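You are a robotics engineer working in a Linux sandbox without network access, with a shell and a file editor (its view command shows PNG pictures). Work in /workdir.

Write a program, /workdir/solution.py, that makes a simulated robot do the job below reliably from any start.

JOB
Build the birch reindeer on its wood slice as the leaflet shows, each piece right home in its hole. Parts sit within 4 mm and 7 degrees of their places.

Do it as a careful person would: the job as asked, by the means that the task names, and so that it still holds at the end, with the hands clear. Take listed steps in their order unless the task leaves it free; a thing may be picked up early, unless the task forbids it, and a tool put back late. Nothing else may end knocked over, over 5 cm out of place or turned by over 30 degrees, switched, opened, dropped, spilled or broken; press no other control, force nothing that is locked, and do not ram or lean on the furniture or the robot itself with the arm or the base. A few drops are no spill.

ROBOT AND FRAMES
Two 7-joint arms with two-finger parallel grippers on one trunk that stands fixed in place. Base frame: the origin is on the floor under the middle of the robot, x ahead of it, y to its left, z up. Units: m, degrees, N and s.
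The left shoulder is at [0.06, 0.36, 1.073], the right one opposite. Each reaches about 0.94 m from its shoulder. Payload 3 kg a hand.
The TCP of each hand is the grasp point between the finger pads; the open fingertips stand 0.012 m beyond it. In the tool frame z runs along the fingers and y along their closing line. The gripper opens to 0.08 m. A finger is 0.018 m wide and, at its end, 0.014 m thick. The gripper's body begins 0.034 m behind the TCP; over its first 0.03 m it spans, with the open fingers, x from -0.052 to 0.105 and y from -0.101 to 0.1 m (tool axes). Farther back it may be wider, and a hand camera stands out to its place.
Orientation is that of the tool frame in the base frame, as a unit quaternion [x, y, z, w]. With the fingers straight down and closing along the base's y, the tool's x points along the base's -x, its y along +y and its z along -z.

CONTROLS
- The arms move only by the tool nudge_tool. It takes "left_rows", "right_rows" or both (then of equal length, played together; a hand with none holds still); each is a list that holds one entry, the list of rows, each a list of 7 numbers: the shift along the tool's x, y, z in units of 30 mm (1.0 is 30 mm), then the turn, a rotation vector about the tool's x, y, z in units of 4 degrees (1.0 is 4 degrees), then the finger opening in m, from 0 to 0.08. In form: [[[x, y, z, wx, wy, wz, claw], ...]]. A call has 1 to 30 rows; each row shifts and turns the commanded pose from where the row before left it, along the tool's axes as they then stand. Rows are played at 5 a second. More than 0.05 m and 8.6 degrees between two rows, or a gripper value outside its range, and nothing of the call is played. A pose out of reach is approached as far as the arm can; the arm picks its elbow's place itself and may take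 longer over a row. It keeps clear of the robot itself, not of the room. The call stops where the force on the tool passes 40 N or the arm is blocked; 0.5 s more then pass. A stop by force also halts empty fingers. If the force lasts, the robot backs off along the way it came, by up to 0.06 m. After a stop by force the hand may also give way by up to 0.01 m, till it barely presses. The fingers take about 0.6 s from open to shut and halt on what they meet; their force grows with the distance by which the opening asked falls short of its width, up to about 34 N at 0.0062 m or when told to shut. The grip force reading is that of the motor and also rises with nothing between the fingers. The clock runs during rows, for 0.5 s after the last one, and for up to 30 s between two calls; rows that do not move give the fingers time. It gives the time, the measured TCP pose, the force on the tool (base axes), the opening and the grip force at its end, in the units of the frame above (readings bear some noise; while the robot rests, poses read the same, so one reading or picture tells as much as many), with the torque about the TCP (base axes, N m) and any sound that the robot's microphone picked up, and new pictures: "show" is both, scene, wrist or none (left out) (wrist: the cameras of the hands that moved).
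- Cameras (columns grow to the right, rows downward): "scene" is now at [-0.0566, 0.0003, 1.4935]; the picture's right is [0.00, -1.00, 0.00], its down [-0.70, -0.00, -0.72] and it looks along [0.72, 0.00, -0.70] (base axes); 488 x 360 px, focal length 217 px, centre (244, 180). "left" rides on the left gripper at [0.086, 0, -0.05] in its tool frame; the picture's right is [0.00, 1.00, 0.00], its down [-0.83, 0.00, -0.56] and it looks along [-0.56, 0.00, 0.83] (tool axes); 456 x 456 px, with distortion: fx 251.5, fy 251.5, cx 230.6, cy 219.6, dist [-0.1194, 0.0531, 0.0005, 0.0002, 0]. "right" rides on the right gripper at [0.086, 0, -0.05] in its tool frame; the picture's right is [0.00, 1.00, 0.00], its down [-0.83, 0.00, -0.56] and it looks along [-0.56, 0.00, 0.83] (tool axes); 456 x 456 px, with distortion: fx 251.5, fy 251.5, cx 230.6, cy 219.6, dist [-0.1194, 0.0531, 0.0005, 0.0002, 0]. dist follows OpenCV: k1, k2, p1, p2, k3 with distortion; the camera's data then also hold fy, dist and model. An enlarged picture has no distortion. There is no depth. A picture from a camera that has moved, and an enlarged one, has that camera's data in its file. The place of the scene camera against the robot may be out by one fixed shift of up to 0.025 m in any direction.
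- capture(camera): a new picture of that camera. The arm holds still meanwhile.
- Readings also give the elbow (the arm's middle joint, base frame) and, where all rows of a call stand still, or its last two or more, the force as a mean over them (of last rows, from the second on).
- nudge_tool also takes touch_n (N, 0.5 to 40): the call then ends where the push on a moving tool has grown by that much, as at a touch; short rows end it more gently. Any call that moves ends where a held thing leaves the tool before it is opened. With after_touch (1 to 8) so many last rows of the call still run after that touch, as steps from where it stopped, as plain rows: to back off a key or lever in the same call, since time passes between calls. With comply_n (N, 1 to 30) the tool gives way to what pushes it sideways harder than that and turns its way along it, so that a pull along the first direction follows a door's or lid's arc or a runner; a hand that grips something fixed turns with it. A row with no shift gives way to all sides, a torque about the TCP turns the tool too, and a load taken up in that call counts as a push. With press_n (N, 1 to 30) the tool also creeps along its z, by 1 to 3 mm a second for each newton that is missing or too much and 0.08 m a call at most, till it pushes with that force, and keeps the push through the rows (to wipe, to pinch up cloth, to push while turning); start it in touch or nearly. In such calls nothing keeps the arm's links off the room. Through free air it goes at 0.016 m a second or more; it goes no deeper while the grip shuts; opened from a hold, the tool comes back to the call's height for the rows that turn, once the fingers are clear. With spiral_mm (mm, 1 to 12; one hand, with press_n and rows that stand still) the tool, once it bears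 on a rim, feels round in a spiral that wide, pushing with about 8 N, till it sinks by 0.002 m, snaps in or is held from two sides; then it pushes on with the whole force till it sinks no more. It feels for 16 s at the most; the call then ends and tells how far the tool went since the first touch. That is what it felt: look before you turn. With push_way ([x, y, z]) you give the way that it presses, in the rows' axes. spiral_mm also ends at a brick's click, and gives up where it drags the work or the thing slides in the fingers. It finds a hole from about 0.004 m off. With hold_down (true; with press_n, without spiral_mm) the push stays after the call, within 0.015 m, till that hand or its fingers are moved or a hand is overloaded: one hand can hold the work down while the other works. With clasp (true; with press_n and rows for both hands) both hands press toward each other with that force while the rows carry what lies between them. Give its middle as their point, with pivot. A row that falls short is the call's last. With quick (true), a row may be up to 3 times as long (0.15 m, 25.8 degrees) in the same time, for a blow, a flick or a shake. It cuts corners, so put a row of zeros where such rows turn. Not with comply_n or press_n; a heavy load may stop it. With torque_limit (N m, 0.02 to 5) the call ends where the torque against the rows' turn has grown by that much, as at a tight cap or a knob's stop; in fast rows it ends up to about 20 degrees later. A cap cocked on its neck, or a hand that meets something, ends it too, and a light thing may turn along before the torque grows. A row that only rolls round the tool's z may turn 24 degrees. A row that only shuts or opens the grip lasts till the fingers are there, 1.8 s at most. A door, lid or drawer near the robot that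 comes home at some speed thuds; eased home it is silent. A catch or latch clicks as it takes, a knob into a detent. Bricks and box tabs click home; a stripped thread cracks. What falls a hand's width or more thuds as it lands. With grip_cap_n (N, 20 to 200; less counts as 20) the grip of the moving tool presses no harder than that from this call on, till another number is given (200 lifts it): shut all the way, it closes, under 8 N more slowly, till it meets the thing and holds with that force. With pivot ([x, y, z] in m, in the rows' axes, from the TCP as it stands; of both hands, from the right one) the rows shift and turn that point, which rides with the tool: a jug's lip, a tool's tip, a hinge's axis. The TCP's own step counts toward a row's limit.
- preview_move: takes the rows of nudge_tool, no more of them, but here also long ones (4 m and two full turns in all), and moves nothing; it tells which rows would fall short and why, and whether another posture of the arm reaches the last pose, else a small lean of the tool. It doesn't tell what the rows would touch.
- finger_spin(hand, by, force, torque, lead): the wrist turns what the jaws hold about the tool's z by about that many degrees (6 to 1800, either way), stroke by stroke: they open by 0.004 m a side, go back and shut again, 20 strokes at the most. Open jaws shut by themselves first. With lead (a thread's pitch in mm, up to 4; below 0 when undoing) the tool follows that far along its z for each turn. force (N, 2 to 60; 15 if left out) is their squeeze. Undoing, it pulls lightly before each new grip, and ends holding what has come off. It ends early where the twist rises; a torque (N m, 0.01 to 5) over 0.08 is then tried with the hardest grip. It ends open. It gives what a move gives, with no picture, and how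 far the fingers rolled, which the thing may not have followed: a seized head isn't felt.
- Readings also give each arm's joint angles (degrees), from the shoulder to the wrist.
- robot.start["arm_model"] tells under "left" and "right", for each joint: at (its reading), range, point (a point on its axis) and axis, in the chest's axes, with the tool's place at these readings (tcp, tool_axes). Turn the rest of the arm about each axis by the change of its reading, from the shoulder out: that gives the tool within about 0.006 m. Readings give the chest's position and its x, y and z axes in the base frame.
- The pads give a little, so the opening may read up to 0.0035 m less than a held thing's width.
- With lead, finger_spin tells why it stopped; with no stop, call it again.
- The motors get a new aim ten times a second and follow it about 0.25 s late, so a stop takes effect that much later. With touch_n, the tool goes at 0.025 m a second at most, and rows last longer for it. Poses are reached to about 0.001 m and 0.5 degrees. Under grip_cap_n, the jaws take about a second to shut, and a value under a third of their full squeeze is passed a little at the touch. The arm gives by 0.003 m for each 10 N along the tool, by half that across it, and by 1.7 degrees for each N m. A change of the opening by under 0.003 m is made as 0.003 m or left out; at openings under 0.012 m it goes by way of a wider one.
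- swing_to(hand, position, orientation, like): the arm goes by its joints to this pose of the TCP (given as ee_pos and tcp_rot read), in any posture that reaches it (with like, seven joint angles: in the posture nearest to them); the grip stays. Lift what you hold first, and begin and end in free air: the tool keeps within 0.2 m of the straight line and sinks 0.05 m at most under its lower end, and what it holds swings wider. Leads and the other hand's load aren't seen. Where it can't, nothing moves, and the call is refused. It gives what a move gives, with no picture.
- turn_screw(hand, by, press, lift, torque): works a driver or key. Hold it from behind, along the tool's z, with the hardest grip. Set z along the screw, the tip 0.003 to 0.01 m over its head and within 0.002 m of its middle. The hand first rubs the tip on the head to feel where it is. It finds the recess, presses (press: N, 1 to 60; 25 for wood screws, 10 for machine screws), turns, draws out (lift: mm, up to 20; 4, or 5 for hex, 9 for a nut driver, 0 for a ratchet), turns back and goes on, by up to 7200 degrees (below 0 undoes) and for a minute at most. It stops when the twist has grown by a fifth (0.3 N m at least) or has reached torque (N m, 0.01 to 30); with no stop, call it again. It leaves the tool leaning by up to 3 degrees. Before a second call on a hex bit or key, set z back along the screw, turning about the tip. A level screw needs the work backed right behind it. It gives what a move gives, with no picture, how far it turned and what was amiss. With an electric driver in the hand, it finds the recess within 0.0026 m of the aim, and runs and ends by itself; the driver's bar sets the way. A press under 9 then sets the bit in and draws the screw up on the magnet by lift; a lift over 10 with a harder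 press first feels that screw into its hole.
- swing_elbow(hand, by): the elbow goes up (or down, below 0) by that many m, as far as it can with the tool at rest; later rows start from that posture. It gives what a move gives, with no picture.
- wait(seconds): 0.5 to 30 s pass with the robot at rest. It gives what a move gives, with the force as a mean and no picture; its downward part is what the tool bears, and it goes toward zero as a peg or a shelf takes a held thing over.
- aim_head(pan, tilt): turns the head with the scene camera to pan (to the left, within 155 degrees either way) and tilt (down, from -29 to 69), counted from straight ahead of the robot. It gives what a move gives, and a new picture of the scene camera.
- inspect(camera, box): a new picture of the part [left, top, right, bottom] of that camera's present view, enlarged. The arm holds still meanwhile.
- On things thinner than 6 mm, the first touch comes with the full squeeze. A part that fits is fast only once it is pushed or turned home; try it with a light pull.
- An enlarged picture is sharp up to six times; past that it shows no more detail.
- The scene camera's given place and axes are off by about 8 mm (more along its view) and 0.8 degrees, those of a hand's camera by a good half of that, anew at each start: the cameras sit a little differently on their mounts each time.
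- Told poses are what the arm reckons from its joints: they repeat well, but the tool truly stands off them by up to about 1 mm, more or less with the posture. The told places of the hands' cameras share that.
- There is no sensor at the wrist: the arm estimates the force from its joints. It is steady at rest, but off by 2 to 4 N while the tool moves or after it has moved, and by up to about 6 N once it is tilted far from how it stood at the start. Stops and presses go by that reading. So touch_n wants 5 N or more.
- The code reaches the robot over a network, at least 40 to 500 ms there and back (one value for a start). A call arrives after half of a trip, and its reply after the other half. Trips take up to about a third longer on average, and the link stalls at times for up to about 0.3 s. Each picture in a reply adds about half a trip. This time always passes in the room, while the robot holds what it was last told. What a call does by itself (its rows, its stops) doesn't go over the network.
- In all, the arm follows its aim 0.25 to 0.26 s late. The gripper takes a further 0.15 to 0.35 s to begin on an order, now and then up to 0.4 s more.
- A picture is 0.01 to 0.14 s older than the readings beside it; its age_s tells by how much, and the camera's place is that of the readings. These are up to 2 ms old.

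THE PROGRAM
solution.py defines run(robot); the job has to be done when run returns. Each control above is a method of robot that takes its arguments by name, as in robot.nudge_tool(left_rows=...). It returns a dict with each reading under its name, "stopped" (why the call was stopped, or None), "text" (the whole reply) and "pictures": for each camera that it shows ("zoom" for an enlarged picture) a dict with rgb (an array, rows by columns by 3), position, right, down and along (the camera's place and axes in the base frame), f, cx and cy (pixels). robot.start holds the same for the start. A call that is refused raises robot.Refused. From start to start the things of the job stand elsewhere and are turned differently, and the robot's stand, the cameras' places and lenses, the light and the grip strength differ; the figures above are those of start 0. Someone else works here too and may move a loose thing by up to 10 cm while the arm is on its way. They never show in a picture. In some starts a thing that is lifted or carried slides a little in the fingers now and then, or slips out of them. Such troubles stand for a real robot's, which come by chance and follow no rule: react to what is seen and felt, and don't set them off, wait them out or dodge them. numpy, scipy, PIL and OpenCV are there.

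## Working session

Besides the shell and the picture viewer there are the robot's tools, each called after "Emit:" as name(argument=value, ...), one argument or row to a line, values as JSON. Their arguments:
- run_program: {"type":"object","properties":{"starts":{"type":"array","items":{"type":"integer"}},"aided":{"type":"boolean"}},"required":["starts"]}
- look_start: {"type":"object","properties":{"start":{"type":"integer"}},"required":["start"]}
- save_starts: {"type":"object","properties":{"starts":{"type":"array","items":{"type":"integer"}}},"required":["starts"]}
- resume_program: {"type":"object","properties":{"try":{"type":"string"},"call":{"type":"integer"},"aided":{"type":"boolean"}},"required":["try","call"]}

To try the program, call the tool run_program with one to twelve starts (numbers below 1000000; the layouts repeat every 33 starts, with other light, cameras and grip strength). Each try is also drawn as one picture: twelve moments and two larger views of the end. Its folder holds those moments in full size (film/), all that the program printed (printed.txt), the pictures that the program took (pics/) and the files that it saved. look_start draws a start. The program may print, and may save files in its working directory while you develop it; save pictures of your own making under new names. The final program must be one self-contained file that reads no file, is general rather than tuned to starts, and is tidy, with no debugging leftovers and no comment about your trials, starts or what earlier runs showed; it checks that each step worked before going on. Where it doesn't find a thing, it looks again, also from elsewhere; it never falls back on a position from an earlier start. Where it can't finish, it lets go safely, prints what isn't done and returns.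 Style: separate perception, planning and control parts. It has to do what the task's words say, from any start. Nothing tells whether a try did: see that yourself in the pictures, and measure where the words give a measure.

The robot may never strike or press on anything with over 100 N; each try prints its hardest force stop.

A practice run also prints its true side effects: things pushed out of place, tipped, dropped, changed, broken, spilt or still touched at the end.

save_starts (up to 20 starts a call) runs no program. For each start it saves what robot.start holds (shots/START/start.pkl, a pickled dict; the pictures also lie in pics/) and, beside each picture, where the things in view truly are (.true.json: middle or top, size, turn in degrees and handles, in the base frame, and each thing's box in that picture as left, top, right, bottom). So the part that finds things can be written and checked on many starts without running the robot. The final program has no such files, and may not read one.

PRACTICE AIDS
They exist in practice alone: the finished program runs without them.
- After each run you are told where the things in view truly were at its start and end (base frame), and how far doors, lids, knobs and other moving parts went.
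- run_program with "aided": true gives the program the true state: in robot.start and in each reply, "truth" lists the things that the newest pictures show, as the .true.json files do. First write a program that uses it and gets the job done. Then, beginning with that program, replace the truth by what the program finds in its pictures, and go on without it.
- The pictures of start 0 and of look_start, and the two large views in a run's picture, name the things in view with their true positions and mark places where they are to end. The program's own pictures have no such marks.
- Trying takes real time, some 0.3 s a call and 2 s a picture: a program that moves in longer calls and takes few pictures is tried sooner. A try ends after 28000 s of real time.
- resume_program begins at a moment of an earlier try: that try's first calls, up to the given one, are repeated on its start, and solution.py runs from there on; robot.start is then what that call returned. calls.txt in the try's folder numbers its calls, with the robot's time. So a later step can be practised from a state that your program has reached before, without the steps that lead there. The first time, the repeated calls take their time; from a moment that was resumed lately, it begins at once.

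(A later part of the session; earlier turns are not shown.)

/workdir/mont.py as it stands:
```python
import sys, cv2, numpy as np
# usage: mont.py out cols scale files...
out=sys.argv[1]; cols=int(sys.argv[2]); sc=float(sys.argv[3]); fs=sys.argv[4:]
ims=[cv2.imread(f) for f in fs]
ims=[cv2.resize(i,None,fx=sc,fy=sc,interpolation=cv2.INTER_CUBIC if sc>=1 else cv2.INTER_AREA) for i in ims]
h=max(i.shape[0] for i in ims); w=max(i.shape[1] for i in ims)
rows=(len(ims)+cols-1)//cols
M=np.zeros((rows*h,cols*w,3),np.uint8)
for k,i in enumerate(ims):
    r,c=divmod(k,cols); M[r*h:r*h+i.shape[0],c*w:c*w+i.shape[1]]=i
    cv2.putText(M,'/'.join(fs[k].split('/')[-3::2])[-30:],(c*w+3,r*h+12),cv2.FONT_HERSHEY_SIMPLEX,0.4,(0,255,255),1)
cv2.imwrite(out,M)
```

```bash
cd /workdir && export OMP_NUM_THREADS=1 && sed -n '/^def pin_kind/,/^def [a-z_]*(/p' src/20_models.py | cut -c1-140; sed -n '/^def skimming/,/^@dataclass/p' src/20_models.py | cut -c1-140; grep -n "^SKIM\|^CLOSE_SKIM\|^NOSE\|^TAIL" src/*.py | cut -c1-160; python mont.py /tmp/m261.png 5 0.66 $(for p in 770 774 775 788 789 802 805 806 817 818; do ls runs/054_start261/pics/*${p}_zoom.png; done)
```

```text
def pin_kind(name, colour, radius, length):
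    head, shank = ball(radius), rod(2.5, 2 - length, 0)
    lying = at_mm(z=radius) @ turn(Y, np.degrees(np.arccos((radius - 2.4) / (length - 2))))
    return Kind(name, colour, [head, shank, rod(1.3, -length, 0)], [at_mm(z=length), at_mm(z=radius) @ turn(Y, 180), lying],
                [circle((0, 0, -length), 1.25, count=12), circle((0, 0, 2 - length), 2.5, count=12)], [head, shank],
                spins=True, entry=(length - radius) * MM, propped=2,
                grips=grips_at([(0, 6, 0)], 2 * radius, range(0, 91, 10))
                + grips_lying(lying, 3, 2 * radius, (-40, -20, 0, 15, 30, 45)))


def antler_kind():
def skimming(height, lean, skim):
    """The tool over a point that is so high above the table, leaning towards x, its fingertips no lower than the skim."""
    sine, cosine = abs(np.sin(np.radians(lean))), np.cos(np.radians(lean))
    back = ((FINGER_CORNERS @ (sine, cosine)).max() + skim - height) / cosine
    return turn(Y, lean) @ shift(z=max(0.0, back)) @ DOWN


def grips_lying(rest, z, width, leans, skim=SKIM):
    """Grips at a point on the axis of a part that has fallen into a rest along x."""
    point = apply(rest, z * MM * Z)
    return [Grip(inverse(rest) @ shift(*point) @ skimming(point[2], lean, skim) @ turn(Z, way), width * MM, 2.5)
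            for lean in leans for way in (0, 180)]


@dataclass(eq=False)
src/20_models.py:15:SKIM, CLOSE_SKIM = 2.3 * MM, 1.0 * MM                         # how far over the table it takes a low thing, and a flat one
src/20_models.py:269:TAIL = pin_kind("tail", PALE, 11, 29.5)
src/20_models.py:270:NOSE = pin_kind("nose", RED, 10, 26.5)
```

View /tmp/m261.png

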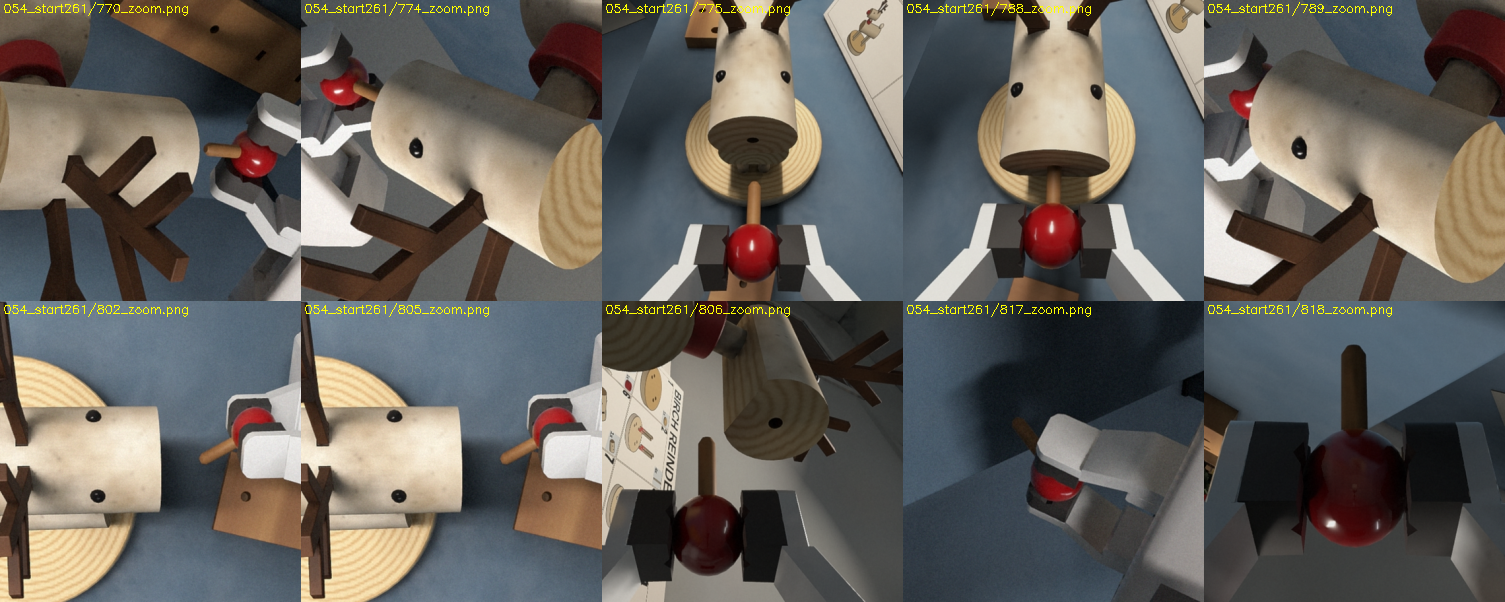

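```bash
cd /workdir && cmp solution.py /tmp/final_v4.py && echo SAME && wc -l solution.py && python -m py_compile solution.py && echo compiled; grep -nE "open\(|pickle|np\.load|imread|imwrite|\.save\(|truth|DEBUG|debug|TODO|start [0-9]+" solution.py | head -20; grep -nE "^(import|from) " solution.py; grep -n "print(" solution.py; ls -d */ | head -40
```

```text
SAME
2757 solution.py
compiled
6:import collections
7:import contextlib
8:import copy
9:import functools
10:import itertools
11:from dataclasses import dataclass, field, replace
13:import cv2
14:import numpy as np
15:from scipy import ndimage
16:from scipy.optimize import least_squares
17:from scipy.spatial import cKDTree
18:from scipy.spatial.transform import Rotation
2142:                print(f"Setback: {trouble}.")
2153:                print(f"Not done: clearing the {hand.name} hand, as {trouble}.")
2155:            print("Not done:", ", ".join(seat.kind.name for seat in self.open_seats) or "the final check")
2157:            print(f"Not done: every piece is in its hole, but the head is seen to droop by {self.droop:.0f} degrees.")
2159:            print("The reindeer is built, and every piece was seen in its place.")
2353:            print(f"The {seat.kind.name} is in its hole after all.")
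2358:                print(f"The {seat.kind.name} is no longer in its place.")
2472:        print(f"The {seat.kind.name} is in.")
2680:                print("The neck is turned tight." if self.tighten(seats[NECK]) else "The neck's flats could not be felt.")
2682:                print(f"The neck is left as it is, as {reason}.")
__pycache__/
dev/
pics/
runs/
shots/
src/
start0/
```

```bash
cd /workdir && grep -nE "^# ?(=|-){3,}|^# [A-Z]+|^class |^def run" solution.py | head -80; sed -n 1,40p solution.py
```

```text
28:class Trouble(Exception):
32:class NoRoute(Trouble):
36:class Refusal(NoRoute):
40:# ======================================================================================
41:# Geometry
42:# ======================================================================================
138:class Solid:
225:class Hull:
239:# ======================================================================================
240:# Models of the kit and of the gripper (sizes in mm)
242:# A part's z points out of the hole that it sits in, and a log's x the way the reindeer faces.
243:# An edge is an array of samples: a point, the tangent there, and the way to its dark side, if any.
244:# ======================================================================================
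329:class Grip:
367:class Kind:
516:class Thing:
569:class Seat:
686:# ======================================================================================
687:# Perception
688:# ======================================================================================
691:class View:
736:# ---------- the whole table, by colour ----------
757:class Template:
783:class Survey:
947:# ---------- one thing, by its edges ----------
950:class Leeway:
985:class Sighting:
1001:class EdgeFinder:
1280:# ======================================================================================
1281:# Planning
1282:# ======================================================================================
1296:class Arm:
1364:class Hand:
1409:class World:
1495:class Space:
1528:# ---------- routes ----------
1541:class Route:
1601:# ---------- where to take and to put a part ----------
1604:class Stand:
1650:class Transfer:
1847:# ---------- where to look from ----------
1969:# ======================================================================================
1970:# Control
1971:# ======================================================================================
1973:class Rig:
2087:# ======================================================================================
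2088:# The job
2089:# ======================================================================================
2100:class Fault:
2108:class Builder:
2752:def run(robot):
"""Builds the birch reindeer on its wood slice, in the leaflet's order.

Parts: geometry, part models, perception, planning, control, and the job itself.
Lengths are in m, angles in degrees, poses are 4x4 matrices in the robot's base frame.
"""
import collections
import contextlib
import copy
import functools
import itertools
from dataclasses import dataclass, field, replace

import cv2
import numpy as np
from scipy import ndimage
from scipy.optimize import least_squares
from scipy.spatial import cKDTree
from scipy.spatial.transform import Rotation

MM = 0.001
X, Y, Z = np.eye(3)
WORKSPACE = ((0.46, 1.02), (-0.52, 0.64))   # the stretch of x and y that the hands can work on
TABLE_GUESS = 0.74                          # the table's height, till it is measured
TALLEST = 0.275                             # the leaflets' height
LEAFLET_LEAN = 27                           # how far from upright they stand, at the least


class Trouble(Exception):
    """A step did not work out; the message says what was seen or felt."""


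class NoRoute(Trouble):
    """A hand has no free way to a goal."""


class Refusal(NoRoute):
    """The robot would not make a move."""


# ======================================================================================
```

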